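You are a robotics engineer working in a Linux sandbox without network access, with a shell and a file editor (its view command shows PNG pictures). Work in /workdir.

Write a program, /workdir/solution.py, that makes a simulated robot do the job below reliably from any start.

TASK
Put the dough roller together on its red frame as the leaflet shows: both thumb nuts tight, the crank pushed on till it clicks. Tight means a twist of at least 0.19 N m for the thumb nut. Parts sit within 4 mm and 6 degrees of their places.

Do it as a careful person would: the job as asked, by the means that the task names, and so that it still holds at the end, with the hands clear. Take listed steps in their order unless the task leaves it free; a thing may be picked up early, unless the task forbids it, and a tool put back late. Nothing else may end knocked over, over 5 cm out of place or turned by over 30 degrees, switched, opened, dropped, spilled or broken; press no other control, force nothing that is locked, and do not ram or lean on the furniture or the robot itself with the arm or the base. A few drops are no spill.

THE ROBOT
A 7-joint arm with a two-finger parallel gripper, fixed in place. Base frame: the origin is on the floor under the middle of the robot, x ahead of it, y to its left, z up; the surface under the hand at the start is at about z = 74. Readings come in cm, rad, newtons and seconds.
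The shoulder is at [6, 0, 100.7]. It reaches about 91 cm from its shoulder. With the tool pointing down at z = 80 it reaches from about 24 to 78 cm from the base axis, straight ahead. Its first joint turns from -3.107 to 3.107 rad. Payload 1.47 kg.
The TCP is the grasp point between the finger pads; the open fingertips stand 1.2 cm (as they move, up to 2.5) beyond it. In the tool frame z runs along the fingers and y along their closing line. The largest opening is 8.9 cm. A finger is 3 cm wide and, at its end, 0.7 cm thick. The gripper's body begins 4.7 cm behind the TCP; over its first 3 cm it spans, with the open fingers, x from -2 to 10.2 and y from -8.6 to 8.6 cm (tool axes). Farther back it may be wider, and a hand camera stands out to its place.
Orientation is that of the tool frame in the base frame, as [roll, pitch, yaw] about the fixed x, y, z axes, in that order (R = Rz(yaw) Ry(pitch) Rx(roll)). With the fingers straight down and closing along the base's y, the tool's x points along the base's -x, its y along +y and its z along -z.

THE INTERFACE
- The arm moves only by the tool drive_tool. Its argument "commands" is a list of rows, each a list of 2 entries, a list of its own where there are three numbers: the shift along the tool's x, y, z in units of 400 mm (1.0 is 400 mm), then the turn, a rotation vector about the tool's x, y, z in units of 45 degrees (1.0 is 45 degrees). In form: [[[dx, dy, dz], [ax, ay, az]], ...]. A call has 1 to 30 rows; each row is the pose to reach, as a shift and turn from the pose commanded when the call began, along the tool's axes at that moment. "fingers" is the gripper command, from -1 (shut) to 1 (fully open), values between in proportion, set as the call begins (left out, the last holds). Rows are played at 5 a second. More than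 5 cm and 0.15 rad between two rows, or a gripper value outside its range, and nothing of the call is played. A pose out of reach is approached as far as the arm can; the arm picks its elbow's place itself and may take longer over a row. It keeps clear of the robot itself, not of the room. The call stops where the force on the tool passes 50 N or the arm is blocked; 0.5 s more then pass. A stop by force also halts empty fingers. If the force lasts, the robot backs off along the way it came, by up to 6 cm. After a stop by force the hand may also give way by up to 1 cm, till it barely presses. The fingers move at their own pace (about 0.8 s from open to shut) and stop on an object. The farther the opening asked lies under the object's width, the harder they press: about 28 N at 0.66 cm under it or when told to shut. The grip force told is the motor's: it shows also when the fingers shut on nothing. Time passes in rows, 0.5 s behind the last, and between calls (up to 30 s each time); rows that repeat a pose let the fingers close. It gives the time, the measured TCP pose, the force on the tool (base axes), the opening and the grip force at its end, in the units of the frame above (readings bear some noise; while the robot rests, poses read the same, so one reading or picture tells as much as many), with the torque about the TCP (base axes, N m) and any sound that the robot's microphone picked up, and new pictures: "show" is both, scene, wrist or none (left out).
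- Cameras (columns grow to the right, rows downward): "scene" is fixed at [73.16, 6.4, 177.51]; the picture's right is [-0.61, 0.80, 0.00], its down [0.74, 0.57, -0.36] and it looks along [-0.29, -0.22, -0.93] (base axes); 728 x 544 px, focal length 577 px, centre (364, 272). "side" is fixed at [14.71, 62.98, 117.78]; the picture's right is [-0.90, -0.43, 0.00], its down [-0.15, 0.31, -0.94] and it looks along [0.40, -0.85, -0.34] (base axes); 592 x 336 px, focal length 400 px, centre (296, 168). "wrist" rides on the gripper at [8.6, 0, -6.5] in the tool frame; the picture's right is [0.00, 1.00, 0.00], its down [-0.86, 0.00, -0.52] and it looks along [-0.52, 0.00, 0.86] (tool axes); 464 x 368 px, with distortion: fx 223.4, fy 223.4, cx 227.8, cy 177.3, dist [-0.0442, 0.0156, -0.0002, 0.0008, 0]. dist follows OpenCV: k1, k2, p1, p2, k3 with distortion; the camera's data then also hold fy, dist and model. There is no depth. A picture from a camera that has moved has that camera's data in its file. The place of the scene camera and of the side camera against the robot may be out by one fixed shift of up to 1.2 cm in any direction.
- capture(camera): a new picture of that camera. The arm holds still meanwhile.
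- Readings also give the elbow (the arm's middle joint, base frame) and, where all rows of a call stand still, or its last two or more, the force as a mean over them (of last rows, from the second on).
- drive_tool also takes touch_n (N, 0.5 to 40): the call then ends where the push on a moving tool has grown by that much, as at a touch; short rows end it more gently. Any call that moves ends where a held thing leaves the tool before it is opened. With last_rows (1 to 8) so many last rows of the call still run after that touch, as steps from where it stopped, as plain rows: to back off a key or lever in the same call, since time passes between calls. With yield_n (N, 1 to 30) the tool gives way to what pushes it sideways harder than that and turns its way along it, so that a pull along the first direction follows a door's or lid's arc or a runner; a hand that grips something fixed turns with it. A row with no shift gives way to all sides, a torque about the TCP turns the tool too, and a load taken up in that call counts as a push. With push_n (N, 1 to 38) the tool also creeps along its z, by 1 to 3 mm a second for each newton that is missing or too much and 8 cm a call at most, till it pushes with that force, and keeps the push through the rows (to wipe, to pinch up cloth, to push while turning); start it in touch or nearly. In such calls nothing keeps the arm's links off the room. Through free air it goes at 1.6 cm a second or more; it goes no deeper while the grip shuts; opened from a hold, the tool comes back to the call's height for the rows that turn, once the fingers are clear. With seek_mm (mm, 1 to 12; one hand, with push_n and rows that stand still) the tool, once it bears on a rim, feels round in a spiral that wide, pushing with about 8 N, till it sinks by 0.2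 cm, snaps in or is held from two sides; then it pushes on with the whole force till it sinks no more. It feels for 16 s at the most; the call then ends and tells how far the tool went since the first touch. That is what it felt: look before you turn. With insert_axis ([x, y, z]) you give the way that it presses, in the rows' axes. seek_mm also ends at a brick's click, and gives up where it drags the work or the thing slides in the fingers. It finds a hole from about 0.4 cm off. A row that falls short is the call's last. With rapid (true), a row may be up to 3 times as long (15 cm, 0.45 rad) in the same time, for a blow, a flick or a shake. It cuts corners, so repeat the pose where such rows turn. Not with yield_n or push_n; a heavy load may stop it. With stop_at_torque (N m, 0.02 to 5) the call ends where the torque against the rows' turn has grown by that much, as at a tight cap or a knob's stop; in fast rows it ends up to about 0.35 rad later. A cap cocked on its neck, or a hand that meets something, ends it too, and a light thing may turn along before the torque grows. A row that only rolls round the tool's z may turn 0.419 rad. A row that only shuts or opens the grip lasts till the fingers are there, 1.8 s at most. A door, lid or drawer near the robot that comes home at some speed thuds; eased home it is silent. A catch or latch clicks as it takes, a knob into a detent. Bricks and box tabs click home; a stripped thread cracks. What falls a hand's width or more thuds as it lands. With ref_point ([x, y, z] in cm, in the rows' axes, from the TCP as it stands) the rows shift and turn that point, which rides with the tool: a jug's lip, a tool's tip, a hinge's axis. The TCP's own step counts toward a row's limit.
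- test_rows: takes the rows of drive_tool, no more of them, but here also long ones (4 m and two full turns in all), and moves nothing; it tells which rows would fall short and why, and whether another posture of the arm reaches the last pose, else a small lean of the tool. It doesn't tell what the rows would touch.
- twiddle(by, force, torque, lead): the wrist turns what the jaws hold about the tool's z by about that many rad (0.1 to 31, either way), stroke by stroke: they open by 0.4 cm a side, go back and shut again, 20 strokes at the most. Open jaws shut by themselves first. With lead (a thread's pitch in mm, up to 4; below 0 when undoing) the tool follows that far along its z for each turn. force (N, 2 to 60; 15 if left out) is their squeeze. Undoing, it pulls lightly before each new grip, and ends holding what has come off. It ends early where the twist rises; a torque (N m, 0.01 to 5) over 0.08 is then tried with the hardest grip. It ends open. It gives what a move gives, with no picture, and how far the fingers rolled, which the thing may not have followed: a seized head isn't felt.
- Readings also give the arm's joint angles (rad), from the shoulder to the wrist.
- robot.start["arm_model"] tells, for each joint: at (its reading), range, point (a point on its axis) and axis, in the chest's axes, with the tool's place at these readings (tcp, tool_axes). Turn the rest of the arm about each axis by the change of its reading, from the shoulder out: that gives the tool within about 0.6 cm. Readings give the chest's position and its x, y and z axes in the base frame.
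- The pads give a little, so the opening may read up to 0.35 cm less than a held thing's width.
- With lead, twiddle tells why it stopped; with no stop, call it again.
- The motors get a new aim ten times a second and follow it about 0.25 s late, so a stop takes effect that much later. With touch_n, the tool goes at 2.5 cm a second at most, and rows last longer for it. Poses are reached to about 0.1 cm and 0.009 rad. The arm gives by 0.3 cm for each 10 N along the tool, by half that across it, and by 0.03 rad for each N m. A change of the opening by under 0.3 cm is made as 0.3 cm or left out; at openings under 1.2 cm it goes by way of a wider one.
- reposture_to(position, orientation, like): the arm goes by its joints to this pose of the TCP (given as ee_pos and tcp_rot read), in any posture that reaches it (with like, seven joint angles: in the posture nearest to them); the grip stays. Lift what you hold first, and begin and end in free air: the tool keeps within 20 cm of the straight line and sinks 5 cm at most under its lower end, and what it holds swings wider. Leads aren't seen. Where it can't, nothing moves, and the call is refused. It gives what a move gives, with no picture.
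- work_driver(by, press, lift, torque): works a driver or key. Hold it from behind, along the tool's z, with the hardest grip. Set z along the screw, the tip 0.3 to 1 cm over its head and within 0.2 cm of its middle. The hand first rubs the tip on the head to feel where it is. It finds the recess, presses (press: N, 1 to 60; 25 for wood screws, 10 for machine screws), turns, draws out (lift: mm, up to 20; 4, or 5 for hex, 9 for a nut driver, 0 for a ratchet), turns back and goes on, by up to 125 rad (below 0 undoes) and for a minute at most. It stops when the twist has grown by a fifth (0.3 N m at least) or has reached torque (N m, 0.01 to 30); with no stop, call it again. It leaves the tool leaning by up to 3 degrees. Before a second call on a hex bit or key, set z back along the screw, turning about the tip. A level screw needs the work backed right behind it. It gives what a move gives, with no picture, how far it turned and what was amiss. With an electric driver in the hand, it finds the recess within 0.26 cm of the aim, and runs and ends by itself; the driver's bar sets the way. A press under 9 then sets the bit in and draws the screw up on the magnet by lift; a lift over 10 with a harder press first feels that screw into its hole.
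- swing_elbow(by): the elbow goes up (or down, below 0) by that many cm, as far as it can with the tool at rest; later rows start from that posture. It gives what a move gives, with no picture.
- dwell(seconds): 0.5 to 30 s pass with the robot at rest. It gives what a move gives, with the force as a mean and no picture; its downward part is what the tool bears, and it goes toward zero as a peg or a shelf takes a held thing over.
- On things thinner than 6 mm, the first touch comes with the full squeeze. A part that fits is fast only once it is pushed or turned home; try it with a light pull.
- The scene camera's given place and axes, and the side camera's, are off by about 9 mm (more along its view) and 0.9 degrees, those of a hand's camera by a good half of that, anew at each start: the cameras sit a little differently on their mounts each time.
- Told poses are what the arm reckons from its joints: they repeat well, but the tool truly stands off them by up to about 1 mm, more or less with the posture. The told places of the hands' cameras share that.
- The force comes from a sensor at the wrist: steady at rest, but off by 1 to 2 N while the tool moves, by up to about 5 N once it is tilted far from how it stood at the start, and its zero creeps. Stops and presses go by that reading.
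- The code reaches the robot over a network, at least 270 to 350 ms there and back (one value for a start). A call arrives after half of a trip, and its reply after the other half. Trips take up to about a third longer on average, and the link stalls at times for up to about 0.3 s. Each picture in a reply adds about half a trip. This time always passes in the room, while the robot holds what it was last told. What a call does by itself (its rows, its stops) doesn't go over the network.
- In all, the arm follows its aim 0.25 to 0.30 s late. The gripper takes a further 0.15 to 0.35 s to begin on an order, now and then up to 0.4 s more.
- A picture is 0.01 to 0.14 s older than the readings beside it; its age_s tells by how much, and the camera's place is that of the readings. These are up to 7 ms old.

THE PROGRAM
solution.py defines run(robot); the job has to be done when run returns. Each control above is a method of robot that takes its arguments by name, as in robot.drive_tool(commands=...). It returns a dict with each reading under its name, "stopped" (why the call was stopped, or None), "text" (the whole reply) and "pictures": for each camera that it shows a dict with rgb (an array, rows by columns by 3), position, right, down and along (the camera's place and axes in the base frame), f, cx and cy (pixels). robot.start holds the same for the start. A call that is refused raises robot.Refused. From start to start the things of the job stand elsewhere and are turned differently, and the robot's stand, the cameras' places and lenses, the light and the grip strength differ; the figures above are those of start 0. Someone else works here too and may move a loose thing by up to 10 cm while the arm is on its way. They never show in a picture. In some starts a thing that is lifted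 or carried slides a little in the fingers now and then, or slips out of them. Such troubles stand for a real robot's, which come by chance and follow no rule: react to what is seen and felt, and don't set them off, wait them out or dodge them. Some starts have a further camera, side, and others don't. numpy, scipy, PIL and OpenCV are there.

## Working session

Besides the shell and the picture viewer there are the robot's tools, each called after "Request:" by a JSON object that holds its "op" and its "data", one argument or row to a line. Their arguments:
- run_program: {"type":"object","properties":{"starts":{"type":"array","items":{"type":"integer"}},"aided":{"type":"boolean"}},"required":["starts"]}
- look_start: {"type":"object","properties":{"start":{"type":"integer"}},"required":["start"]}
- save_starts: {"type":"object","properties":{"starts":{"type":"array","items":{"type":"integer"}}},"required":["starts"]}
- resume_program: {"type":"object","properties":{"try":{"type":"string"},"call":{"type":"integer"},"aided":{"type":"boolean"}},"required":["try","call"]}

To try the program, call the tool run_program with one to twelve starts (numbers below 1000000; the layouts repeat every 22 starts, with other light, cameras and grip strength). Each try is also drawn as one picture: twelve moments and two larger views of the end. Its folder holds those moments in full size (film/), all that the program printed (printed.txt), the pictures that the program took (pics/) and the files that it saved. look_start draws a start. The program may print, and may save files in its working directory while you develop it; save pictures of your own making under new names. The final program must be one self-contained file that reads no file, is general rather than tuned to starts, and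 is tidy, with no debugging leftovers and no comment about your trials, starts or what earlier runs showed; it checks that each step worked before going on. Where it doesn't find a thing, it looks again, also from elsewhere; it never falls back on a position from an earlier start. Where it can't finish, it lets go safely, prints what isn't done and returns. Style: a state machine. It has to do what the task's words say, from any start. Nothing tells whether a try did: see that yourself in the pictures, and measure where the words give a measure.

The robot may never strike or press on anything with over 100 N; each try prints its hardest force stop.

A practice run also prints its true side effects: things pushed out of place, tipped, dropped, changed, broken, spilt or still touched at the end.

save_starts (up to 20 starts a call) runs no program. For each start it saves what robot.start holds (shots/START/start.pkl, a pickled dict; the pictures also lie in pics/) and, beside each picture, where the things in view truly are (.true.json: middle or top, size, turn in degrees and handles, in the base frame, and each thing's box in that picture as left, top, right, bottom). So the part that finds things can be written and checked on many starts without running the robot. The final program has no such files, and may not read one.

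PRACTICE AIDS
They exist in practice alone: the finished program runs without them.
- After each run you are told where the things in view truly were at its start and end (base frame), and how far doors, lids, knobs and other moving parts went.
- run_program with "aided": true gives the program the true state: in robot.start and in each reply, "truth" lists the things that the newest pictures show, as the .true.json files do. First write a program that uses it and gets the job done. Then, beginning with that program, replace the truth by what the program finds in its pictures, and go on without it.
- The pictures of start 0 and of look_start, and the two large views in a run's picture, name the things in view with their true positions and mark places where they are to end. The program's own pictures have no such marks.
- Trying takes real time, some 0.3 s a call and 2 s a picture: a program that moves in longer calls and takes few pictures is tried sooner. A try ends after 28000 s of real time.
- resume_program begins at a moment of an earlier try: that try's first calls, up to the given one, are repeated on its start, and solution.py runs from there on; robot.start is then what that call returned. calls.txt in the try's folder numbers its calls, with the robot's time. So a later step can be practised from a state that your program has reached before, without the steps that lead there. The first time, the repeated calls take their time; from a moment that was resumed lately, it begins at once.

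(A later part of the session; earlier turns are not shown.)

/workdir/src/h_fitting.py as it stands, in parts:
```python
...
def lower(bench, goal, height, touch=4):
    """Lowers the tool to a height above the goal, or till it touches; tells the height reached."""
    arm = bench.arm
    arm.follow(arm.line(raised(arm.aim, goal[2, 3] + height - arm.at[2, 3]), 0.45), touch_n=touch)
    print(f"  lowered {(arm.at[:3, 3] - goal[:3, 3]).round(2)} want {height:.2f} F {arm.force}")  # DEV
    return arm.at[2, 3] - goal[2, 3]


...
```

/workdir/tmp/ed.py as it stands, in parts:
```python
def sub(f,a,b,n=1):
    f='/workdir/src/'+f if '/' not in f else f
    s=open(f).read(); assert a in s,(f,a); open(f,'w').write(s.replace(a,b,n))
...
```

```bash
cd /workdir && grep -E "BIAS|DROP|astray|lowered|pulled|setback|FAILED|Not done" runs/027_start84/out.txt | head -60; echo ------; grep -E "BIAS|DROP|astray|lowered|pulled|setback|FAILED|Not done" runs/027_start90/out.txt | head -80
```

```text
DROP brass bearing block [-0.1 -0.5  1.5]
setback: the part has left the fingers
  astray [-1.14 -0.22  6.7 ] [ 4.2 79.4 -2.9] sure 0.02
setback: the brass bearing block is not on its seat
setback: the brass bearing block is not to be seen
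Not done: brass bearing block, feed board, feed board, top plate
FAILED brass bearing block
setback: the part has left the fingers
setback: the part has left the fingers
BIAS [ 0.12 -0.16  0.  ]
  lowered [-0.02  0.01  0.5 ] want -0.05 F [ 0.8 -0.4  0.6]
  lowered [-0.03  0.13  0.35] want -0.05 F [0.5 0.3 1.7]
  lowered [-0.15  0.05  0.37] want -0.05 F [0.6 0.1 1.2]
  lowered [0.15 0.09 0.4 ] want -0.05 F [1.1 0.2 2.6]
  lowered [-0.02 -0.11  0.33] want -0.05 F [1.  0.3 1.2]
setback: the feed board bears on the head of its pin
BIAS [0.02 0.2  0.  ]
  lowered [-0.02  0.02 -0.07] want -0.05 F [0.7 0.3 1.1]
  pulled [-0.01  0.02 -0.07] F [ 1.1 -0.3  1.1] w 0.99 False
setback: the part has left the fingers
BIAS [ 0.2  -0.03  0.  ]
  lowered [ 0.02 -0.07  0.56] want -0.05 F [0.8 0.3 1. ]
  lowered [0.04 0.15 0.29] want -0.05 F [1.  0.2 1.5]
  lowered [-0.2   0.08 -0.11] want -0.05 F [0.9 0.9 1.4]
  pulled [-0.19  0.21 -0.1 ] F [1.  0.  1.4] w 1.03 False
DROP top plate [-0.  -0.6  1.1]
setback: the part has left the fingers
  astray [0.65 0.59 1.03] [ -2.9 -13.   -8.7] sure 0.78
setback: the top plate does not sit right
  lowered [ 0.03 -0.02  0.03] want -0.20 F [ 0.9  0.2 -2.3]
------
DROP brass bearing block [0.1 0.  1.5]
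setback: the part has left the fingers
  astray [-0.3   0.09  7.11] [ 0.2 26.1 -0.1] sure 1.31
setback: the brass bearing block does not sit right
  lowered [0.01 0.04 1.84] want 1.95 F [-0.1  0.1 -0.5]
BIAS [-0.04 -0.2   0.  ]
  lowered [-0.04 -0.03  0.42] want -0.05 F [-0.9 -0.3  0.8]
  lowered [0.08 0.09 0.39] want -0.05 F [-0.9 -0.3  0.8]
  lowered [-0.16  0.11  0.37] want -0.05 F [-0.8 -0.5  1. ]
  lowered [0.25 0.06 0.38] want -0.05 F [-0.8 -0.8  1.1]
  lowered [ 0.   -0.19  0.37] want -0.05 F [-0.7 -0.5  0.9]
setback: the feed board bears on the head of its pin
BIAS [0.01 0.2  0.  ]
  lowered [ 0.01 -0.03 -0.02] want -0.05 F [-0.4 -0.2  0.2]
  pulled [ 0.02  0.   -0.07] F [-0.9 -1.2  0.8] w 1.0 False
BIAS [-0.2   0.02  0.  ]
  lowered [-0.08  0.05  0.43] want -0.05 F [-0.2 -0.8  0.1]
  lowered [0.05 0.15 0.19] want -0.05 F [-1.   0.2  3.9]
  pulled [0.08 0.35 0.21] F [-0.5 -0.5  3.1] w 1.04 False
  astray [-0.15 -0.3   0.28] [-21.2   1.5  -0.1] sure 0.07
setback: the feed board is not on its seat
setback: there is no way to take the feed board
Not done: feed board, top plate
FAILED feed board
DROP top plate [-1.4 -0.6  1.1]
setback: the part has left the fingers
  astray [-2.32  0.57  0.71] [14.3 29.1  4.9] sure 0.09
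setback: the top plate is not on its seat
setback: the top plate is not to be seen
Not done: top plate
FAILED top plate
```

```bash
cd /workdir && wc -l src/* && cat tmp/final.py && cat tmp/d11.py
```

```text
   194 src/a_geometry.py
   257 src/b_models.py
   305 src/c_vision.py
   188 src/d_motion.py
   162 src/e_world.py
   325 src/f_survey.py
   350 src/g_grasp.py
   290 src/h_fitting.py
   156 src/i_job.py
  2227 total
import glob,re
parts=[]
for f in sorted(glob.glob('/workdir/src/*.py')):
    parts.append(''.join(l for l in open(f) if not l.rstrip().endswith('# DEV')).strip('\n'))
parts.append('def run(robot):\n    job = Job(robot)\n    job.run(job.survey)')
s='\n\n\n'.join(parts)+'\n'
assert 'DEBUG' not in s and 'DEV' not in s
compile(s,'solution.py','exec')
open('/workdir/solution.py','w').write(s)
print(len(s.splitlines()),'lines')
VERBOSE=False
LIMIT=[400,1300]
_line_up=line_up; SEEN=[]; RNG=[]
def line_up(bench,seat,way):
    arm=bench.arm; goal=_line_up(bench,seat,way); kind=bench.held.kind
    if not RNG: RNG.append(np.random.default_rng(int(abs(arm.shoulder[0]*1e4+bench.frame[1,3]*1e3))))
    rng=RNG[0]; a=rng.uniform(0,6.28); d=np.array([np.cos(a),np.sin(a),0])
    if kind is BOARD:
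        print('BIAS',(0.2*d).round(2)); return shifted(goal,bench.frame[:3,:3]@(0.2*d))
    if bench.held not in SEEN:
        SEEN.append(bench.held); off=d*(rng.uniform(0.2,1.8) if kind is PLATE else rng.uniform(0.1,0.5))+Z*rng.uniform(0,1.5)
        arm.follow(arm.line(shifted(arm.aim,off))); w=arm.holding; arm.holding=None; arm.drive([arm.aim]*3,w+1.5); arm.holding=w
        print('DROP',kind.name,off.round(1)); arm.drive([arm.aim]*5,0); print('STILL HELD')
    return goal
def run(robot):
    import sys
    robot=Recorder(robot); np.set_printoptions(suppress=True)
    out=sys.stdout; sys.stdout=open('out.txt','w',buffering=1); fails=[]
    try:
        job=Job(robot); job.MOST_SETBACKS=5; job.steps=[job.steps[k] for k in (0,8,9,10,4)]; job.steps=job.steps[:4]; state=job.survey
        while True:
            job.run(state); step=job.step
            if step is None or job.bench.leaflet is None: break
            print('FAILED',step.kind.name); fails.append(step.kind.name); step.done=job.part.fitted=True
            if job.part.pose is None: job.part.pose=pose((0,0,-50))
            job.setbacks=job.moves=0; state=job.choose
    except Exception:
        traceback.print_exc(file=sys.stdout); traceback.print_exc(limit=-1,file=out)
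    finally:
        sys.stdout=out
        print('fails',fails)
        robot.save(); dump_debug()
```

```bash
cd /workdir && python3 tmp/final.py && python3 tmp/lint.py; cat src/h_fitting.py
```

```text
2209 lines
unused global run
# ---------------------------------------------------------------- fitting the parts

class Step:
    """One step of the leaflet: a kind of part, its place on the frame and the tool's attitudes there, the best first.

    `method` fits the held part, and `mend` helps one that has been let go of and is nearly home.
    """

    def __init__(self, kind, place, attitudes, method, mend=None):
        self.kind, self.place, self.attitudes = kind, np.array(place, float), attitudes
        self.method, self.mend = method, mend
        self.seat, self.slack, self.done = None, kind in (NUT, CRANK), False

    def is_seat(self, T):
        """Whether a pose in the frame's axes is the seat; rollers and the crank may turn about their axles."""
        axes = (Y,) if self.kind in (LONG_ROLLER, SHORT_ROLLER, CRANK) else (Z,) if self.kind is NUT else (Y, Z)
        askew = max(norm((T - self.seat)[:3, :3] @ axis) for axis in axes)
        return apart(T, self.seat) < (0.4 if self.kind in (CRANK, SPACER) else 0.32) and askew < 4.5 * DEG


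def seat_in_reach(bench, step):
    """The held part's seat in the frame's own axes, turned so that the arm can put it there."""
    for attitude in step.attitudes:
        held = attitude @ bench.in_hand
        turn = np.arctan2(-held[0, 1], held[1, 1])
        seat = pose(step.place, (0, 0, turn - wrap(turn, step.kind.period) if step.kind.period else turn))
        if held[2, 2] < 0:
            seat = seat @ pose(turn=(0, np.pi, 0))
        if bench.arm.reaches(bench.frame @ seat @ inverse(bench.in_hand)):
            return seat
    raise Setback("the seat is out of reach")


def frame_in_view(bench, picture):
    """The frame's pose as this picture has it, which takes out what the arm errs by in this posture."""
    held = [(bench.held.kind.shape, picture.tool @ bench.in_hand)] if bench.held else []
    bodies = [part.body for part in bench.parts if part.fitted] + held
    x = fit([(picture, FRAME.shape, lambda x: slid(bench.frame, x), bodies)], (0.05, 0.05, 0.002), (3, 2, 1.5, 1.5))
    print(f"  frame {x[:2].round(2)} {x[2] / DEG:.2f}")  # DEV
    DEBUG[-1][1].append((FRAME.shape, slid(bench.frame, x))) if DEBUG[-1][0] is picture else 0  # DEV
    return slid(bench.frame, x)


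def measure_slide(bench, frame):
    """A board between the fingers is edge-on to the hand's camera, so the scene camera tells how far it has slid."""
    arm, none = bench.arm, (0,)
    picture, was = arm.picture("scene"), arm.at @ bench.in_hand
    fitted = [part.body for part in bench.parts if part.fitted]
    for near in (span(-4, 4, 0.25), span(-0.5, 0.5, 0.25)):
        seen, clear = track(FRAME, frame, frame, (near, near, none, none, none, (-0.02, 0, 0.02)),
                            (1, 1, 1, 0.015, 0.015, 0.015), [picture], fitted + [(BOARD.shape, was)])
        arm.mounts["scene"] = inverse(picture.told) @ frame @ inverse(seen) @ picture.pose
    pads = arm.at @ pose((0, 0, tip_length(arm.holding) - 0.6))
    spans = (span(-0.9, 0.9, 0.15), none, span(-0.6, 1.2, 0.15), none, span(-0.18, 0.18, 0.03), none)
    spread = (0.3, 1e-6, 0.3, 1e-6, 0.05, 1e-6)
    T, sure = track(BOARD, was, pads, spans, spread, [picture], fitted + [(FRAME.shape, frame)])
    D = inverse(pads) @ T @ inverse(was) @ pads  # DEV
    print(f"  slide {D[:3, 3].round(2)} {(turn_of(D) / DEG).round(1)} sure {sure:.2f} frame {clear:.2f}", np.round(picture.support(BOARD.shape, T, fitted + [(FRAME.shape, frame)]), 2))  # DEV
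    DEBUG.append((picture, [(BOARD.shape, T), (FRAME.shape, frame)]))  # DEV
    if min(sure, clear) > 0.35:
        bench.in_hand = inverse(arm.at) @ T


def line_up(bench, seat, way):
    """Brings the held part along `way`, offsets from its seat, and looks; returns the tool's pose that seats it."""
    arm = bench.arm
    stops = [bench.frame @ shifted(seat, offset) @ inverse(bench.in_hand) for offset in way]
    path = bench.route(stops[0], arm.opening)
    for T in stops[1:]:
        path += [path[-1]] + arm.line(T, 1.0, path[-1])
    if not arm.follow(path + path[-1:], show="wrist"):
        raise Setback("the arm was held up on its way")
    picture = arm.picture()
    measure_hold(bench, picture)
    frame = frame_in_view(bench, picture)
    if bench.lay.edgewise:
        measure_slide(bench, frame)
    return frame @ seat @ inverse(bench.in_hand)


def lower(bench, goal, height, touch=4):
    """Lowers the tool to a height above the goal, or till it touches; tells the height reached."""
    arm = bench.arm
    arm.follow(arm.line(raised(arm.aim, goal[2, 3] + height - arm.at[2, 3]), 0.45), touch_n=touch)
    print(f"  lowered {(arm.at[:3, 3] - goal[:3, 3]).round(2)} want {height:.2f} F {arm.force}")  # DEV
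    return arm.at[2, 3] - goal[2, 3]


def feel_in(bench, push=8, way=-Z):
    """Feels round for the opening that the held part bears on."""
    arm = bench.arm
    arm.drive([arm.aim] * 3, push_n=push, seek_mm=3, insert_axis=(arm.aim[:3, :3].T @ way).tolist())
    arm.aim = arm.at
    print(f"  felt {(inverse(bench.frame) @ arm.at @ bench.in_hand)[:3, 3].round(2)} F {arm.force}", arm.reply.get("heard"), (arm.reply["stopped"] or "")[:70])  # DEV


def insert(bench, goal, entry, height):
    """Lowers the held part from just above its entry to a height over its seat."""
    bench.arm.trim(raised(goal, entry + 0.35))
    for _ in range(3):
        if lower(bench, goal, height) < max(height, 0) + 0.25:
            return
        feel_in(bench)
    raise Setback("the %s does not go in" % bench.held.kind.name)


def slide_in_block(bench, step):
    entry = POST_TOP - step.place[2]
    goal = line_up(bench, step.seat, np.outer((entry + 3.2, entry + 0.7), Z))
    lowest_tips = {BRASS: 7.75, SPACER: 9.0, TOP_BLOCK: 12.45}[step.kind]
    insert(bench, goal, entry, max(0.0, TABLE + lowest_tips + tip_length(bench.arm.holding) - goal[2, 3]))
    let_go(bench, 0.7, (TABLE + 19 - bench.arm.at[2, 3]) * Z)


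def lay_in_roller(bench, step):
    entry = STUD_TOP - step.place[2]
    goal = line_up(bench, step.seat, np.outer((entry + 3.2, entry + 0.7), Z))
    insert(bench, goal, entry, -0.2)
    let_go(bench, 0.9, (TABLE + 19 - bench.arm.at[2, 3]) * Z)


def put_on_plate(bench, step):
    entry = STUD_TOP - step.place[2]
    goal = line_up(bench, step.seat, np.outer((entry + 2.5, entry + 0.8), Z))
    insert(bench, goal, entry, -0.2)
    let_go(bench, 1.0, 5 * Z)


def lay_on_board(bench, step):
    """Beside its seat the rollers leave no room for a finger, so the board is held flat between the fingers by one end.
    It goes on the far pin first, and comes down on the near pin as the fingers open."""
    arm, out = bench.arm, np.sign(step.place[0])
    rim = pose((step.place[0], -PEG_Y - 0.68, PEG_FOOT))
    hooked = rim @ pose(turn=(7 * DEG, 0, 0)) @ inverse(rim) @ shifted(step.seat, -0.05 * Y)
    goal = line_up(bench, hooked, [(out * 3, 0, 7), (out * 3, 0, 1.5)])
    arm.follow(arm.line(raised(goal, 1.3), 0.8), touch_n=4)
    for x, y in ((0, 0), (0, 0.15), (-0.15, 0.05), (0.15, 0.05), (0, -0.15)):
        arm.trim(shifted(goal, bench.frame[:3, :3] @ (x, y, 1.2)), 3)
        if lower(bench, goal, -0.05) < 0.28:
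            break
    else:
        raise Setback("the feed board bears on the head of its pin")
    rest, back = arm.aim, -arm.aim[:3, 2]
    free = arm.follow(arm.line(shifted(rest, 0.6 * bench.frame[:3, 1]), 0.1), touch_n=3.5)
    print(f"  pulled {(inverse(bench.frame)[:3, :3] @ (arm.at - goal)[:3, 3]).round(2)} F {arm.force} w {arm.opening} {free}")  # DEV
    if free:
        arm.follow(arm.line(raised(arm.aim, 1.5), 0.5))
        raise Setback("the feed board does not go on its pin")
    arm.drive([rest], show="wrist")
    DEBUG.append((arm.picture(), [(BOARD.shape, arm.at @ bench.in_hand), (FRAME.shape, bench.frame)]))  # DEV
    let_go(bench, 0.8, 2.5 * back, 2.5 * back + 9 * Z)


def nudge_board(bench, step, seen):
    """Turns a board that lies on top of one pin about the other one, by a push on its outer edge."""
    arm, out = bench.arm, np.sign(step.place[0])
    high = max(apply(inverse(bench.frame) @ seen, np.outer((-PEG_Y, PEG_Y), Y)), key=lambda hole: hole[2])
    outward = out * (high[0] - step.place[0])
    y = np.sign(high[1]) * (PEG_Y if outward > 0 else -5.45)
    start, end = (bench.frame @ tool_pose((out * (PEG_X + 4.0 + room), y, PEG_FOOT + 0.25 + tip_length(0)), np.pi)
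                  for room in (max(outward, 0) + 0.8, -0.35))
    bench.travel(raised(start, 6), 0)
    arm.follow(arm.line(start, 1.0), touch_n=3)
    arm.follow(arm.line(end, 0.1), touch_n=2)
    print(f"  nudged {outward:.2f} to {(inverse(bench.frame) @ arm.at)[:3, 3].round(2)} F {arm.force} {(arm.reply['stopped'] or '')[:30]}")  # DEV
    arm.follow(arm.line(start) + arm.line(raised(start, 9), 3, start))


def twist_tight(bench, step):
    """Turns the nut between the fingers down its stud until the twist rises, and takes the hand off."""
    arm = bench.arm
    for _ in range(3):
        arm.read(arm.robot.twiddle(by=31, torque=NUT_TORQUE, lead=NUT_LEAD))
        arm.aim = arm.at
        print(f"  twiddled {(inverse(bench.frame) @ arm.at)[:3, 3].round(2)}", arm.reply["t"], arm.reply["text"].split("chest axes")[1].splitlines()[1:3], arm.reply["stopped"])  # DEV
        step.slack = "torque asked for" not in arm.reply["text"]
        if arm.reply["stopped"]:
            break
    arm.follow(arm.line(raised(arm.aim, 5)), 4.5)


def screw_on_nut(bench, step):
    arm = bench.arm
    entry = STUD_TOP - step.place[2]
    goal = line_up(bench, step.seat, np.outer((entry + 2.5, entry + 0.9), Z))
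    arm.trim(raised(goal, entry + 0.5))
    lower(bench, goal, -0.2)
    bench.held = arm.holding = None
    twist_tight(bench, step)


def tighten_nut(bench, step, seen):
    """Takes hold again of a nut that sits on its stud, and turns it on."""
    height = (inverse(bench.frame) @ seen)[2, 3]
    T = bench.frame @ Pinch((*step.place[:2], height + 0.4), np.pi, 2.6).tool()
    bench.travel(raised(T, 3), 4.1)
    bench.arm.trim(raised(T, 2))
    if lower(bench, T, 0) > 0.3:
        raise Setback("the fingers met something on their way down")
    twist_tight(bench, step)


def push_on_crank(bench, step):
    arm = bench.arm
    along = bench.frame[:3, 1]
    goal = line_up(bench, step.seat, [(0, -3.6, 9), (0, -3.4, 0), (0, -2.6, 0)])
    arm.trim(shifted(goal, -2.2 * along), 3)
    for _ in range(3):
        left = (goal[:3, 3] - arm.at[:3, 3]) @ along
        arm.follow(arm.line(shifted(arm.aim, along * (left + 0.4)), 0.2), touch_n=6)
        print("  slid", (arm.at[:3, 3] - goal[:3, 3]).round(2), arm.force, arm.reply.get("heard"))  # DEV
        if "heard" not in arm.reply:
            feel_in(bench, 14, along)
        if "heard" in arm.reply:
            break
    else:
        if arm.follow(arm.line(shifted(arm.aim, -2.5 * along), 0.3), touch_n=6):
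            raise Setback("the crank does not click on")
    step.slack = False
    let_go(bench, 2.0, 10 * Z)


def astray(bench, step, part, pictures):
    """The likeliest pose of a part that has stuck at the entry to its seat, and how sure the sight is."""
    none = (0,)
    if step.method is slide_in_block:
        entry, spans = POST_TOP, (none, none, span(-1, 2, 1), none, span(-0.9, 0.9, 0.3), none)
    else:
        entry = STUD_TOP if step.kind is PLATE else PEG_HEAD + 0.3
        spans = ((-1.5, 0, 1.5), (-0.7, 0.7), none, (-0.2, 0, 0.2), (-0.3, 0, 0.3), none)
    middle = at_height(bench.frame @ step.seat, TABLE + entry)
    return max(rocked(bench, part, middle, spans, pictures), key=lambda f: f[1])


def inspect(bench, step, part):
    """Looks at a part on its seat, from a second place too if in doubt; tells its pose and how sure the sight is."""
    arm, kind, T = bench.arm, step.kind, bench.frame @ step.seat
    bearing, _, _, twist, _, _ = arm.polar(arm.aim)
    near, none = span(-0.3, 0.3, 0.15), (0,)
    spans, spread = (near, near, span(-0.2, 2, 0.15), none, none, none), (0.2, 0.2, 0.3, 0.05, 0.05, 0.05)
    view = bench.viewpoint(T[:3, 3], 20, bearing + twist)
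    if step.method is slide_in_block:
        view = shifted(view, -6 * view[:3, 0] - np.sign(step.place[1]) * 7 * bench.frame[:3, 1])
    if kind is BOARD:
        view = bench.viewpoint(T[:3, 3] - 8 * bench.frame[:3, 0], 20, yaw_of(bench.frame) + np.pi)
        spans = (near[::2], near[::2], (0, 0.45, 0.9), (-0.13, 0, 0.13), (-0.2, 0, 0.2), span(-0.12, 0.12, 0.04))
        spread = (0.3, 0.3, 0.3, 0.1, 0.15, 0.1)
    if kind is PLATE:
        near, tilts = span(-0.9, 0.9, 0.3), span(-0.24, 0.24, 0.08)
        spans = (near, near, span(0, 2, 0.5), tilts[2:5], tilts, (-0.04, 0, 0.04))
        spread = (0.3, 0.3, 0.3, 0.1, 0.15, 0.1)
    if kind is CRANK:
        view = bench.viewpoint(apply(bench.frame, step.place - 2 * Z), 22, yaw_of(bench.frame) + np.pi / 2)
        view = shifted(view, 3 * bench.frame[:3, 0])
        T = bench.frame @ pose(step.place, (0, np.pi / 2, 0))
        spans = (none, span(-1.2, 0.3, 0.3), none, none, span(-1.6, 1.6, 0.08), none)
        spread = (0.05, 0.3, 0.05, 0.01, 0.1, 0.01)
    side = np.sign(step.place[1]) or -1
    second = bench.viewpoint(T[:3, 3], 20, yaw_of(bench.frame) + np.pi + side * np.pi / 2 + 0.4)
    pictures = []
    for view in (view, shifted(second, 5 * side * bench.frame[:3, 1])):
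        pictures.append(bench.look(at_height(view, max(view[2, 3], TABLE + 20.5)), 7))
        U, sure = track(kind, T, T, spans, spread, pictures, bench.fixtures())
        D = inverse(T) @ U  # DEV
        print(f"  seated {D[:3, 3].round(2)} {(turn_of(D) / DEG).round(1)} sure {sure:.2f}")  # DEV
        DEBUG.append((pictures[-1], [(kind.shape, U)]))  # DEV
        if sure > 0.5 and step.is_seat(inverse(bench.frame) @ U):
            break
    if sure < 0.5 and kind in (BRASS, SPACER, TOP_BLOCK, BOARD, PLATE):
        U, sure = astray(bench, step, part, pictures)
        print(f"  astray {(inverse(T) @ U)[:3, 3].round(2)} {(turn_of(inverse(T) @ U) / DEG).round(1)} sure {sure:.2f}")  # DEV
    return U, sure


def leaflet_steps():
    def down(*yaws):
        return [tool_pose((0, 0, 0), yaw * DEG) for yaw in yaws]

    def blocks(kind, z):
        return [Step(kind, (0, y, z), down(180, 0), slide_in_block) for y in (-FORK_Y, FORK_Y)]

    level = [tool_pose((0, 0, 0), np.pi, (0, -np.pi / 2))]
    return [*blocks(BRASS, FORK_FLOOR), Step(LONG_ROLLER, (0, 0, LOWER_AXLE), down(270), lay_in_roller),
            *blocks(SPACER, LOWER_AXLE), Step(SHORT_ROLLER, (0, 0, UPPER_AXLE), down(270), lay_in_roller),
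            *blocks(TOP_BLOCK, UPPER_AXLE),
            *(Step(BOARD, (x, 0, PEG_FOOT), level, lay_on_board, nudge_board) for x in (-PEG_X, PEG_X)),
            Step(PLATE, (0, 0, POST_TOP), down(270, 90), put_on_plate),
            *(Step(NUT, (v * STUD_X, -v * FORK_Y, POST_TOP + 1), down(180, 135, 225), screw_on_nut, tighten_nut)
              for v in (1, -1)),
            Step(CRANK, (0, -AXLE_END - 0.1, LOWER_AXLE - AXLE_SAG), down(90), push_on_crank)]
```

```bash
cd /workdir && cat src/i_job.py; grep -E "BIAS|lowered|pulled" runs/027_start8[5-9]/out.txt runs/027_start91/out.txt | cut -d/ -f2- | grep -v "want 1.95\|want -0.20"
```

```text
# ---------------------------------------------------------------- the job

class Job:
    """The state machine: each state does one thing and returns the next state."""

    MOST_STATES, MOST_SETBACKS, MOST_MOVES = 600, 12, 12  # the last two for each step

    def __init__(self, robot):
        self.bench = Bench(robot)
        self.steps = leaflet_steps()
        self.part = self.grasp = self.setback = None
        self.setbacks = self.jams = self.mends = self.moves = 0

    @property
    def step(self):
        return next((step for step in self.steps if not step.done), None)

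    def run(self, state):
        for _ in range(self.MOST_STATES):
            try:
                state = state()
            except (Setback, self.bench.arm.robot.Refused) as setback:
                print("setback:", setback)
                self.setback, self.setbacks = setback, self.setbacks + getattr(setback, "weight", 1)
                state = self.recover if self.setbacks < self.MOST_SETBACKS else None
            if state is None:
                break
        self.leave()

    def survey(self):
        survey(self.bench, self.setbacks)
        return self.choose

    def choose(self):
        """Picks the part for the next step of the leaflet."""
        bench = self.bench
        if bench.leaflet is None:
            return self.survey
        if self.step is None or self.moves > self.MOST_MOVES:
            return None
        parts = [part for part in bench.parts if part.kind is self.step.kind and not part.fitted]
        if self.part not in parts:
            self.part = min(parts, key=lambda p: (not p.tumbled, not p.loose, p.loose and bench.arm.polar(p.pose)[1]))
        self.part.bound_for = self.step.place
        return self.search if self.part.pose is None or self.part.tumbled else self.approach

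    def search(self):
        if self.part.pose is not None:
            examine(self.bench, self.part)
        if self.part.pose is None:
            seek(self.bench, self.part, self.setbacks)
        return self.choose

    def approach(self):
        """Goes above the part and makes sure that it still lies there.

        The grasp stays shunned if the hand cannot get there.
        """
        bench, part = self.bench, self.part
        self.grasp = useful_grasp(bench, part, part.pose) or fetching_grasp(bench, part)
        if self.grasp is None or len(bench.shunned) > 2:
            return self.draw_out
        above = raised(part.pose @ self.grasp.tool, 6)
        print(part.kind.name, "#", bench.arm.robot.calls(), "t", bench.arm.reply["t"], "fit" if self.grasp.attitude is None else "move", (bench.arm.polar(above) * [1 / DEG, 1, 1, 1 / DEG, 1 / DEG, 1 / DEG]).round(), round(self.grasp.opening, 1))  # DEV
        bench.shunned.append(raised(above, -6))
        if part.kind.lying_of(part.pose).edgewise:
            twist = bench.arm.polar(above)[3]
            picture = overview(bench, apply(part.pose, (0, 0, 0.5)), 24, twist + np.copysign(65 * DEG, np.pi - twist))
        else:
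            picture = bench.look(above, self.grasp.opening)
        bench.shunned.pop()
        keep_track(bench, picture)
        if part.pose is None or part.tumbled or apart(raised(part.pose @ self.grasp.tool, 6), above) > 1.2:
            return self.choose
        return self.take

    def draw_out(self):
        """Looks again at a part that no grasp suits, and drags it to a better place."""
        bench, part = self.bench, self.part
        balked, bench.shunned = len(bench.shunned) > 2, []
        examine(bench, part)
        if part.pose is not None and (balked or fetching_grasp(bench, part) is None):
            self.moves += 1
            drag(bench, part)
        return self.choose

    def take(self):
        pick(self.bench, self.part, self.grasp)
        self.jams, self.bench.shunned = 0, []
        return self.fit if self.grasp.attitude is None else self.shift

    def shift(self):
        """Puts the part down where and how it can be taken for fitting."""
        self.moves += 1
        put_down(self.bench, self.grasp.attitude)
        self.part.tumbled, self.mends = self.part.tumbled or self.mends > 0, 0
        return self.choose

    def fit(self):
        step = self.step
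        step.seat, self.mends = seat_in_reach(self.bench, step), 0
        step.method(self.bench, step)
        return self.check

    def check(self):
        """Looks whether the part sits on its seat."""
        bench, step, part = self.bench, self.step, self.part
        part.pose = part.last_seen = bench.frame @ step.seat
        part.pose, sure = inspect(bench, step, part)
        part.tumbled = sure < 0.5
        if part.tumbled:
            part.pose = None
            raise Setback("the %s is not on its seat" % part.kind.name)
        if step.slack or not step.is_seat(inverse(bench.frame) @ part.pose):
            near = norm((part.pose - bench.frame @ step.seat)[:2, 3]) < 1.2
            if step.mend and near and self.mends < (4 if part.kind is BOARD else 2):
                return self.mend
            raise Setback("the %s does not sit right" % part.kind.name)
        part.fitted = step.done = True
        self.setbacks, self.moves, self.mends, bench.shunned = 0, 0, 0, []
        bench.arm.robot.keep(self)  # DEV
        return self.choose

    def mend(self):
        self.mends += 1
        self.step.mend(self.bench, self.step, self.part.pose)
        return self.check

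    def recover(self):
        """Gets the hand clear after a setback and decides where to take up the work again."""
        bench, step = self.bench, self.step
        lost = bench.held is not None and isinstance(self.setback, Lost)
        if lost:
            note_loss(bench)
        bench.rise()
        if lost and step.seat is not None and norm((self.part.last_seen - bench.frame @ step.seat)[:2, 3]) < 2:
            return self.check
        if bench.held is None:
            return self.choose
        self.jams += 1
        if self.grasp.attitude is None and self.jams < 3:
            return self.fit
        put_down(bench, bench.lay.pose)
        self.part.tumbled = True
        return self.choose

    def leave(self):
        """Lets go of anything still held, takes the hand away and tells what is not done."""
        bench, arm = self.bench, self.bench.arm
        for last_move in (bench.rise, lambda: bench.held and put_down(bench, bench.lay.pose), bench.withdraw):
            try:
                last_move()
            except (Setback, arm.robot.Refused) as setback:
                print("setback:", setback)
        undone = [step.kind.name for step in self.steps if not step.done]
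        print("Not done: " + ", ".join(undone) if undone else "The dough roller is put together.")
027_start85/out.txt:BIAS [-0.11 -0.17  0.  ]
027_start85/out.txt:  lowered [0.04 0.06 0.37] want -0.05 F [-1.3 -0.4 -2.2]
027_start85/out.txt:  lowered [-0.01  0.11  0.3 ] want -0.05 F [-1.  -0.7 -1.2]
027_start85/out.txt:  lowered [-0.12  0.01  0.26] want -0.05 F [-1.1 -0.5 -0.8]
027_start85/out.txt:  pulled [-0.13  0.55  0.3 ] F [-1.4 -2.2  1.4] w 1.04 True
027_start85/out.txt:BIAS [-0.2  -0.02  0.  ]
027_start85/out.txt:  lowered [0.07 0.04 0.35] want -0.05 F [-1.2 -0.4 -1.9]
027_start85/out.txt:  lowered [ 0.08  0.19 -0.03] want -0.05 F [ 0.6 -0.2 -1.5]
027_start85/out.txt:  pulled [ 0.05  0.24 -0.08] F [-0.7 -0.7 -2. ] w 1.04 False
027_start85/out.txt:BIAS [-0.13 -0.15  0.  ]
027_start85/out.txt:  lowered [0.   0.06 0.17] want -0.05 F [-1.  -0.3 -1.5]
027_start85/out.txt:  pulled [-0.08  0.49  0.29] F [-0.8 -3.  -0.4] w 1.04 True
027_start85/out.txt:BIAS [ 0.17 -0.11  0.  ]
027_start85/out.txt:  lowered [-0.06  0.02  0.34] want -0.05 F [-1.1 -0.2 -1.7]
027_start85/out.txt:  lowered [ 0.    0.26 -0.13] want -0.05 F [-1.1  1.3 -2. ]
027_start85/out.txt:  pulled [ 0.01  0.39 -0.13] F [-1.2 -1.  -1.5] w 1.04 False
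027_start86/out.txt:  lowered [-0.03  0.    7.33] want 2.00 F [-0.6 -0.4  0. ]
027_start86/out.txt:  lowered [-0.15  0.02  1.66] want 2.00 F [-0.9  0.3  1.5]
027_start86/out.txt:BIAS [-0.06 -0.19  0.  ]
027_start86/out.txt:  lowered [ 0.1  -0.    0.46] want -0.05 F [-0.3 -0.7  0.5]
027_start86/out.txt:  lowered [-0.07  0.14  0.37] want -0.05 F [-0.3 -0.8  1.1]
027_start86/out.txt:  lowered [-0.23 -0.    0.34] want -0.05 F [-0.4 -0.7  2.3]
027_start86/out.txt:  lowered [ 0.09 -0.04  0.36] want -0.05 F [-0.4 -0.7  1.2]
027_start86/out.txt:  lowered [-0.   -0.21  0.35] want -0.05 F [-0.4 -1.   1.7]
027_start86/out.txt:BIAS [0.17 0.1  0.  ]
027_start86/out.txt:  lowered [ 0.02 -0.03 -0.03] want -0.05 F [-0.7 -0.7  0.5]
027_start86/out.txt:  pulled [ 0.01  0.07 -0.06] F [-1.  -1.4  0.4] w 1.01 False
027_start86/out.txt:BIAS [-0.16 -0.12  0.  ]
027_start86/out.txt:  lowered [0.02 0.08 0.31] want -0.05 F [-0.6 -0.2  0.7]
027_start86/out.txt:  lowered [ 0.01  0.2  -0.08] want -0.05 F [-0.1  1.   0.6]
027_start86/out.txt:  pulled [ 0.02  0.31 -0.12] F [-0.1 -0.9  0.4] w 1.01 False
027_start87/out.txt:BIAS [ 0.2  -0.02  0.  ]
027_start87/out.txt:  lowered [ 0.07 -0.03  0.52] want -0.05 F [-0.2  0.6 -1.1]
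027_start87/out.txt:  lowered [-0.03  0.16 -0.03] want -0.05 F [-0.7  0.6 -1.3]
027_start87/out.txt:  pulled [-0.07  0.24 -0.06] F [-0.2 -0.3 -1.7] w 1.04 False
027_start87/out.txt:BIAS [0.04 0.2  0.  ]
027_start87/out.txt:  lowered [-0.03 -0.07 -0.02] want -0.05 F [-0.1  0.6  0.7]
027_start87/out.txt:  pulled [-0.05 -0.04 -0.06] F [-0.4  0.  -0.3] w 1.0 False
027_start88/out.txt:  lowered [ 0.02 -0.01  1.94] want 2.02 F [-0.6  0.  -0.5]
027_start88/out.txt:BIAS [ 0.2  -0.02  0.  ]
027_start88/out.txt:  lowered [-0.01  0.02  0.35] want -0.05 F [-0.6  2.7 -1.7]
027_start88/out.txt:  lowered [-0.06  0.16 -0.05] want -0.05 F [-0.1  2.6 -2. ]
027_start88/out.txt:  pulled [-0.03  0.26 -0.04] F [-0.5  1.8 -2. ] w 1.0 False
027_start88/out.txt:BIAS [-0.15  0.14  0.  ]
027_start88/out.txt:  lowered [ 0.07 -0.03 -0.04] want -0.05 F [ 1.3  2.7 -1.5]
027_start88/out.txt:  pulled [ 0.08  0.06 -0.06] F [ 1.   2.1 -1.4] w 1.0 False
027_start89/out.txt:  lowered [-0.02 -0.06  1.92] want 1.99 F [ 0.1  0.  -0.5]
027_start89/out.txt:BIAS [-0.2  -0.01  0.  ]
027_start89/out.txt:  lowered [ 0.07 -0.03  0.42] want -0.05 F [ 0.6  0.7 -0.8]
027_start89/out.txt:  lowered [ 0.13  0.1  -0.02] want -0.05 F [ 1.5  0.9 -0.7]
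027_start89/out.txt:  pulled [ 0.12  0.19 -0.07] F [ 1.6  0.2 -0.7] w 0.99 False
027_start89/out.txt:BIAS [ 0.12 -0.16  0.  ]
027_start89/out.txt:  lowered [ 0.05  0.23 -0.05] want -0.05 F [-0.1  3.6  1.2]
027_start89/out.txt:  pulled [-0.01  0.32 -0.01] F [0.2 0.6 0.2] w 0.99 False
027_start91/out.txt:BIAS [-0.03 -0.2   0.  ]
027_start91/out.txt:  lowered [-0.09 -0.04  0.46] want -0.05 F [ 0.6 -0.5 -0.9]
027_start91/out.txt:  lowered [-0.05  0.12  0.35] want -0.05 F [ 0.4 -0.1 -0.5]
027_start91/out.txt:  lowered [-0.12 -0.1   0.31] want -0.05 F [ 0.7 -0.6  0. ]
027_start91/out.txt:  lowered [0.21 0.01 0.31] want -0.05 F [0.7 0.1 0.4]
027_start91/out.txt:  lowered [-0.08 -0.22  0.27] want -0.05 F [ 0.6 -0.2  1.3]
027_start91/out.txt:  pulled [-0.04  0.35  0.22] F [ 0.7 -0.7 -0.4] w 1.06 False
027_start91/out.txt:BIAS [0.19 0.07 0.  ]
027_start91/out.txt:  lowered [-0.04 -0.04 -0.  ] want -0.05 F [ 0.4 -0.1  0.9]
027_start91/out.txt:  pulled [-0.04  0.04 -0.01] F [ 0.3 -1.3  0.5] w 0.99 False
```

```bash
cd /workdir && for d in runs/01[5-9]_* runs/02[0-6]_*; do f=$d/out.txt; [ -f $f ] && grep -B1 -A3 -E "pulled" $f | grep -E "lowered|pulled|seated" | awk -v d=$(basename $d) '{print d, $0}'; done | grep -A2 -E "lowered \[ ?-?[0-9.]+ +-?[0-9.]+ +0\.(0[5-9]|[1-9])" | head -70; echo; for d in runs/01[5-9]_* runs/02[0-6]_*; do f=$d/out.txt; [ -f $f ] && grep -B1 pulled $f | grep lowered; done | wc -l
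```

```text
017_start38   lowered [-0.03 -0.04  0.38] want -0.05 F [-0.4  1.5 -1. ]
017_start38   pulled [-0.05  0.61  0.39] F [-0.6  1.6 -0.8] w 1.03 True
017_start38   lowered [-0.03  0.01 -0.03] want -0.05 F [-0.5  1.2 -1.5]
--
019_start44   lowered [0.02 0.07 0.05] want -0.05 F [-0.5  2.2  2.1]
019_start44   pulled [ 0.02  0.15 -0.02] F [0.  1.1 0.7] w 0.99 False
019_start44   seated [0.01 0.1  0.08] [ 0.4 -1.   1.1] sure 1.06
--
021_start57   lowered [-0.01  0.03  0.2 ] want -0.05 F [-2.6  1.1  0.8]
021_start57   pulled [0.01 0.61 0.27] F [-2.3  1.1  1.4] w 1.04 True
021_start57   lowered [ 0.06  0.02 -0.06] want -0.05 F [-1.8  1.3  0.2]
--
024_start72   lowered [-0.01  0.07  0.06] want -0.05 F [-0.9  1.7  0.7]
024_start72   pulled [-0.02  0.17  0.03] F [-0.6 -0.2  0.6] w 0.99 False
024_start72   seated [-0.04  0.11  0.01] [-0.1 -1.   0.9] sure 1.02
--
025_start83   lowered [ 0.13 -0.01  0.36] want -0.05 F [0.  1.2 0. ]
025_start83   pulled [0.1  0.2  0.33] F [ 0.6  0.1 -0.6] w 1.0 False
025_start83   seated [0.03 0.07 0.1 ] [ 0.5 -0.5  0.1] sure 0.83
--
026_start85   lowered [0.03 0.06 0.05] want -0.05 F [-1.3  1.9 -0.4]
026_start85   pulled [0.06 0.17 0.06] F [-1.6 -1.3 -0.4] w 1.0 False
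026_start85   seated [ 0.02 -0.04  0.07] [0.4 2.1 0.1] sure 0.99
--
026_start88   lowered [-0.07 -0.    0.53] want -0.05 F [ 0.   3.  -1.7]
026_start88   pulled [-0.01  0.2   0.51] F [ 0.1  1.9 -2.2] w 1.0 False
026_start88   seated [0.27 0.43 0.54] [ 0.3 -0.5 -0.2] sure 0.27

84
```

```bash
cd /workdir && grep -c nudged runs/027_*/out.txt; cd tmp && cat > e33.py <<'E'
from ed import *
sub('h_fitting.py','((0, 0), (0, 0.15), (-0.15, 0.05), (0.15, 0.05), (0, -0.15))','((0, 0.06), (0, 0.2), (-0.15, 0.1), (0.15, 0.1), (0, -0.12))')
sub('h_fitting.py','if lower(bench, goal, -0.05) < 0.28:','if lower(bench, goal, -0.05) < 0.14:')
E
cat ed.py; python3 e33.py; cd ..; grep -n "0.06), (0, 0.2)" -A3 src/h_fitting.py; python3 tmp/final.py; python3 tmp/lint.py
```

```text
runs/027_start84/out.txt:0
runs/027_start85/out.txt:1
runs/027_start86/out.txt:1
runs/027_start87/out.txt:0
runs/027_start88/out.txt:0
runs/027_start89/out.txt:0
runs/027_start90/out.txt:0
runs/027_start91/out.txt:0
def sub(f,a,b,n=1):
    f='/workdir/src/'+f if '/' not in f else f
    s=open(f).read(); assert a in s,(f,a); open(f,'w').write(s.replace(a,b,n))
def cut(f,a,b,new):
    f='/workdir/src/'+f if '/' not in f else f
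    s=open(f).read(); i=s.index(a); j=s.index(b,i+1) if b else len(s); open(f,'w').write(s[:i]+new+s[j:])
137:    for x, y in ((0, 0.06), (0, 0.2), (-0.15, 0.1), (0.15, 0.1), (0, -0.12)):
138-        arm.trim(shifted(goal, bench.frame[:3, :3] @ (x, y, 1.2)), 3)
139-        if lower(bench, goal, -0.05) < 0.14:
140-            break
2209 lines
unused global run
```

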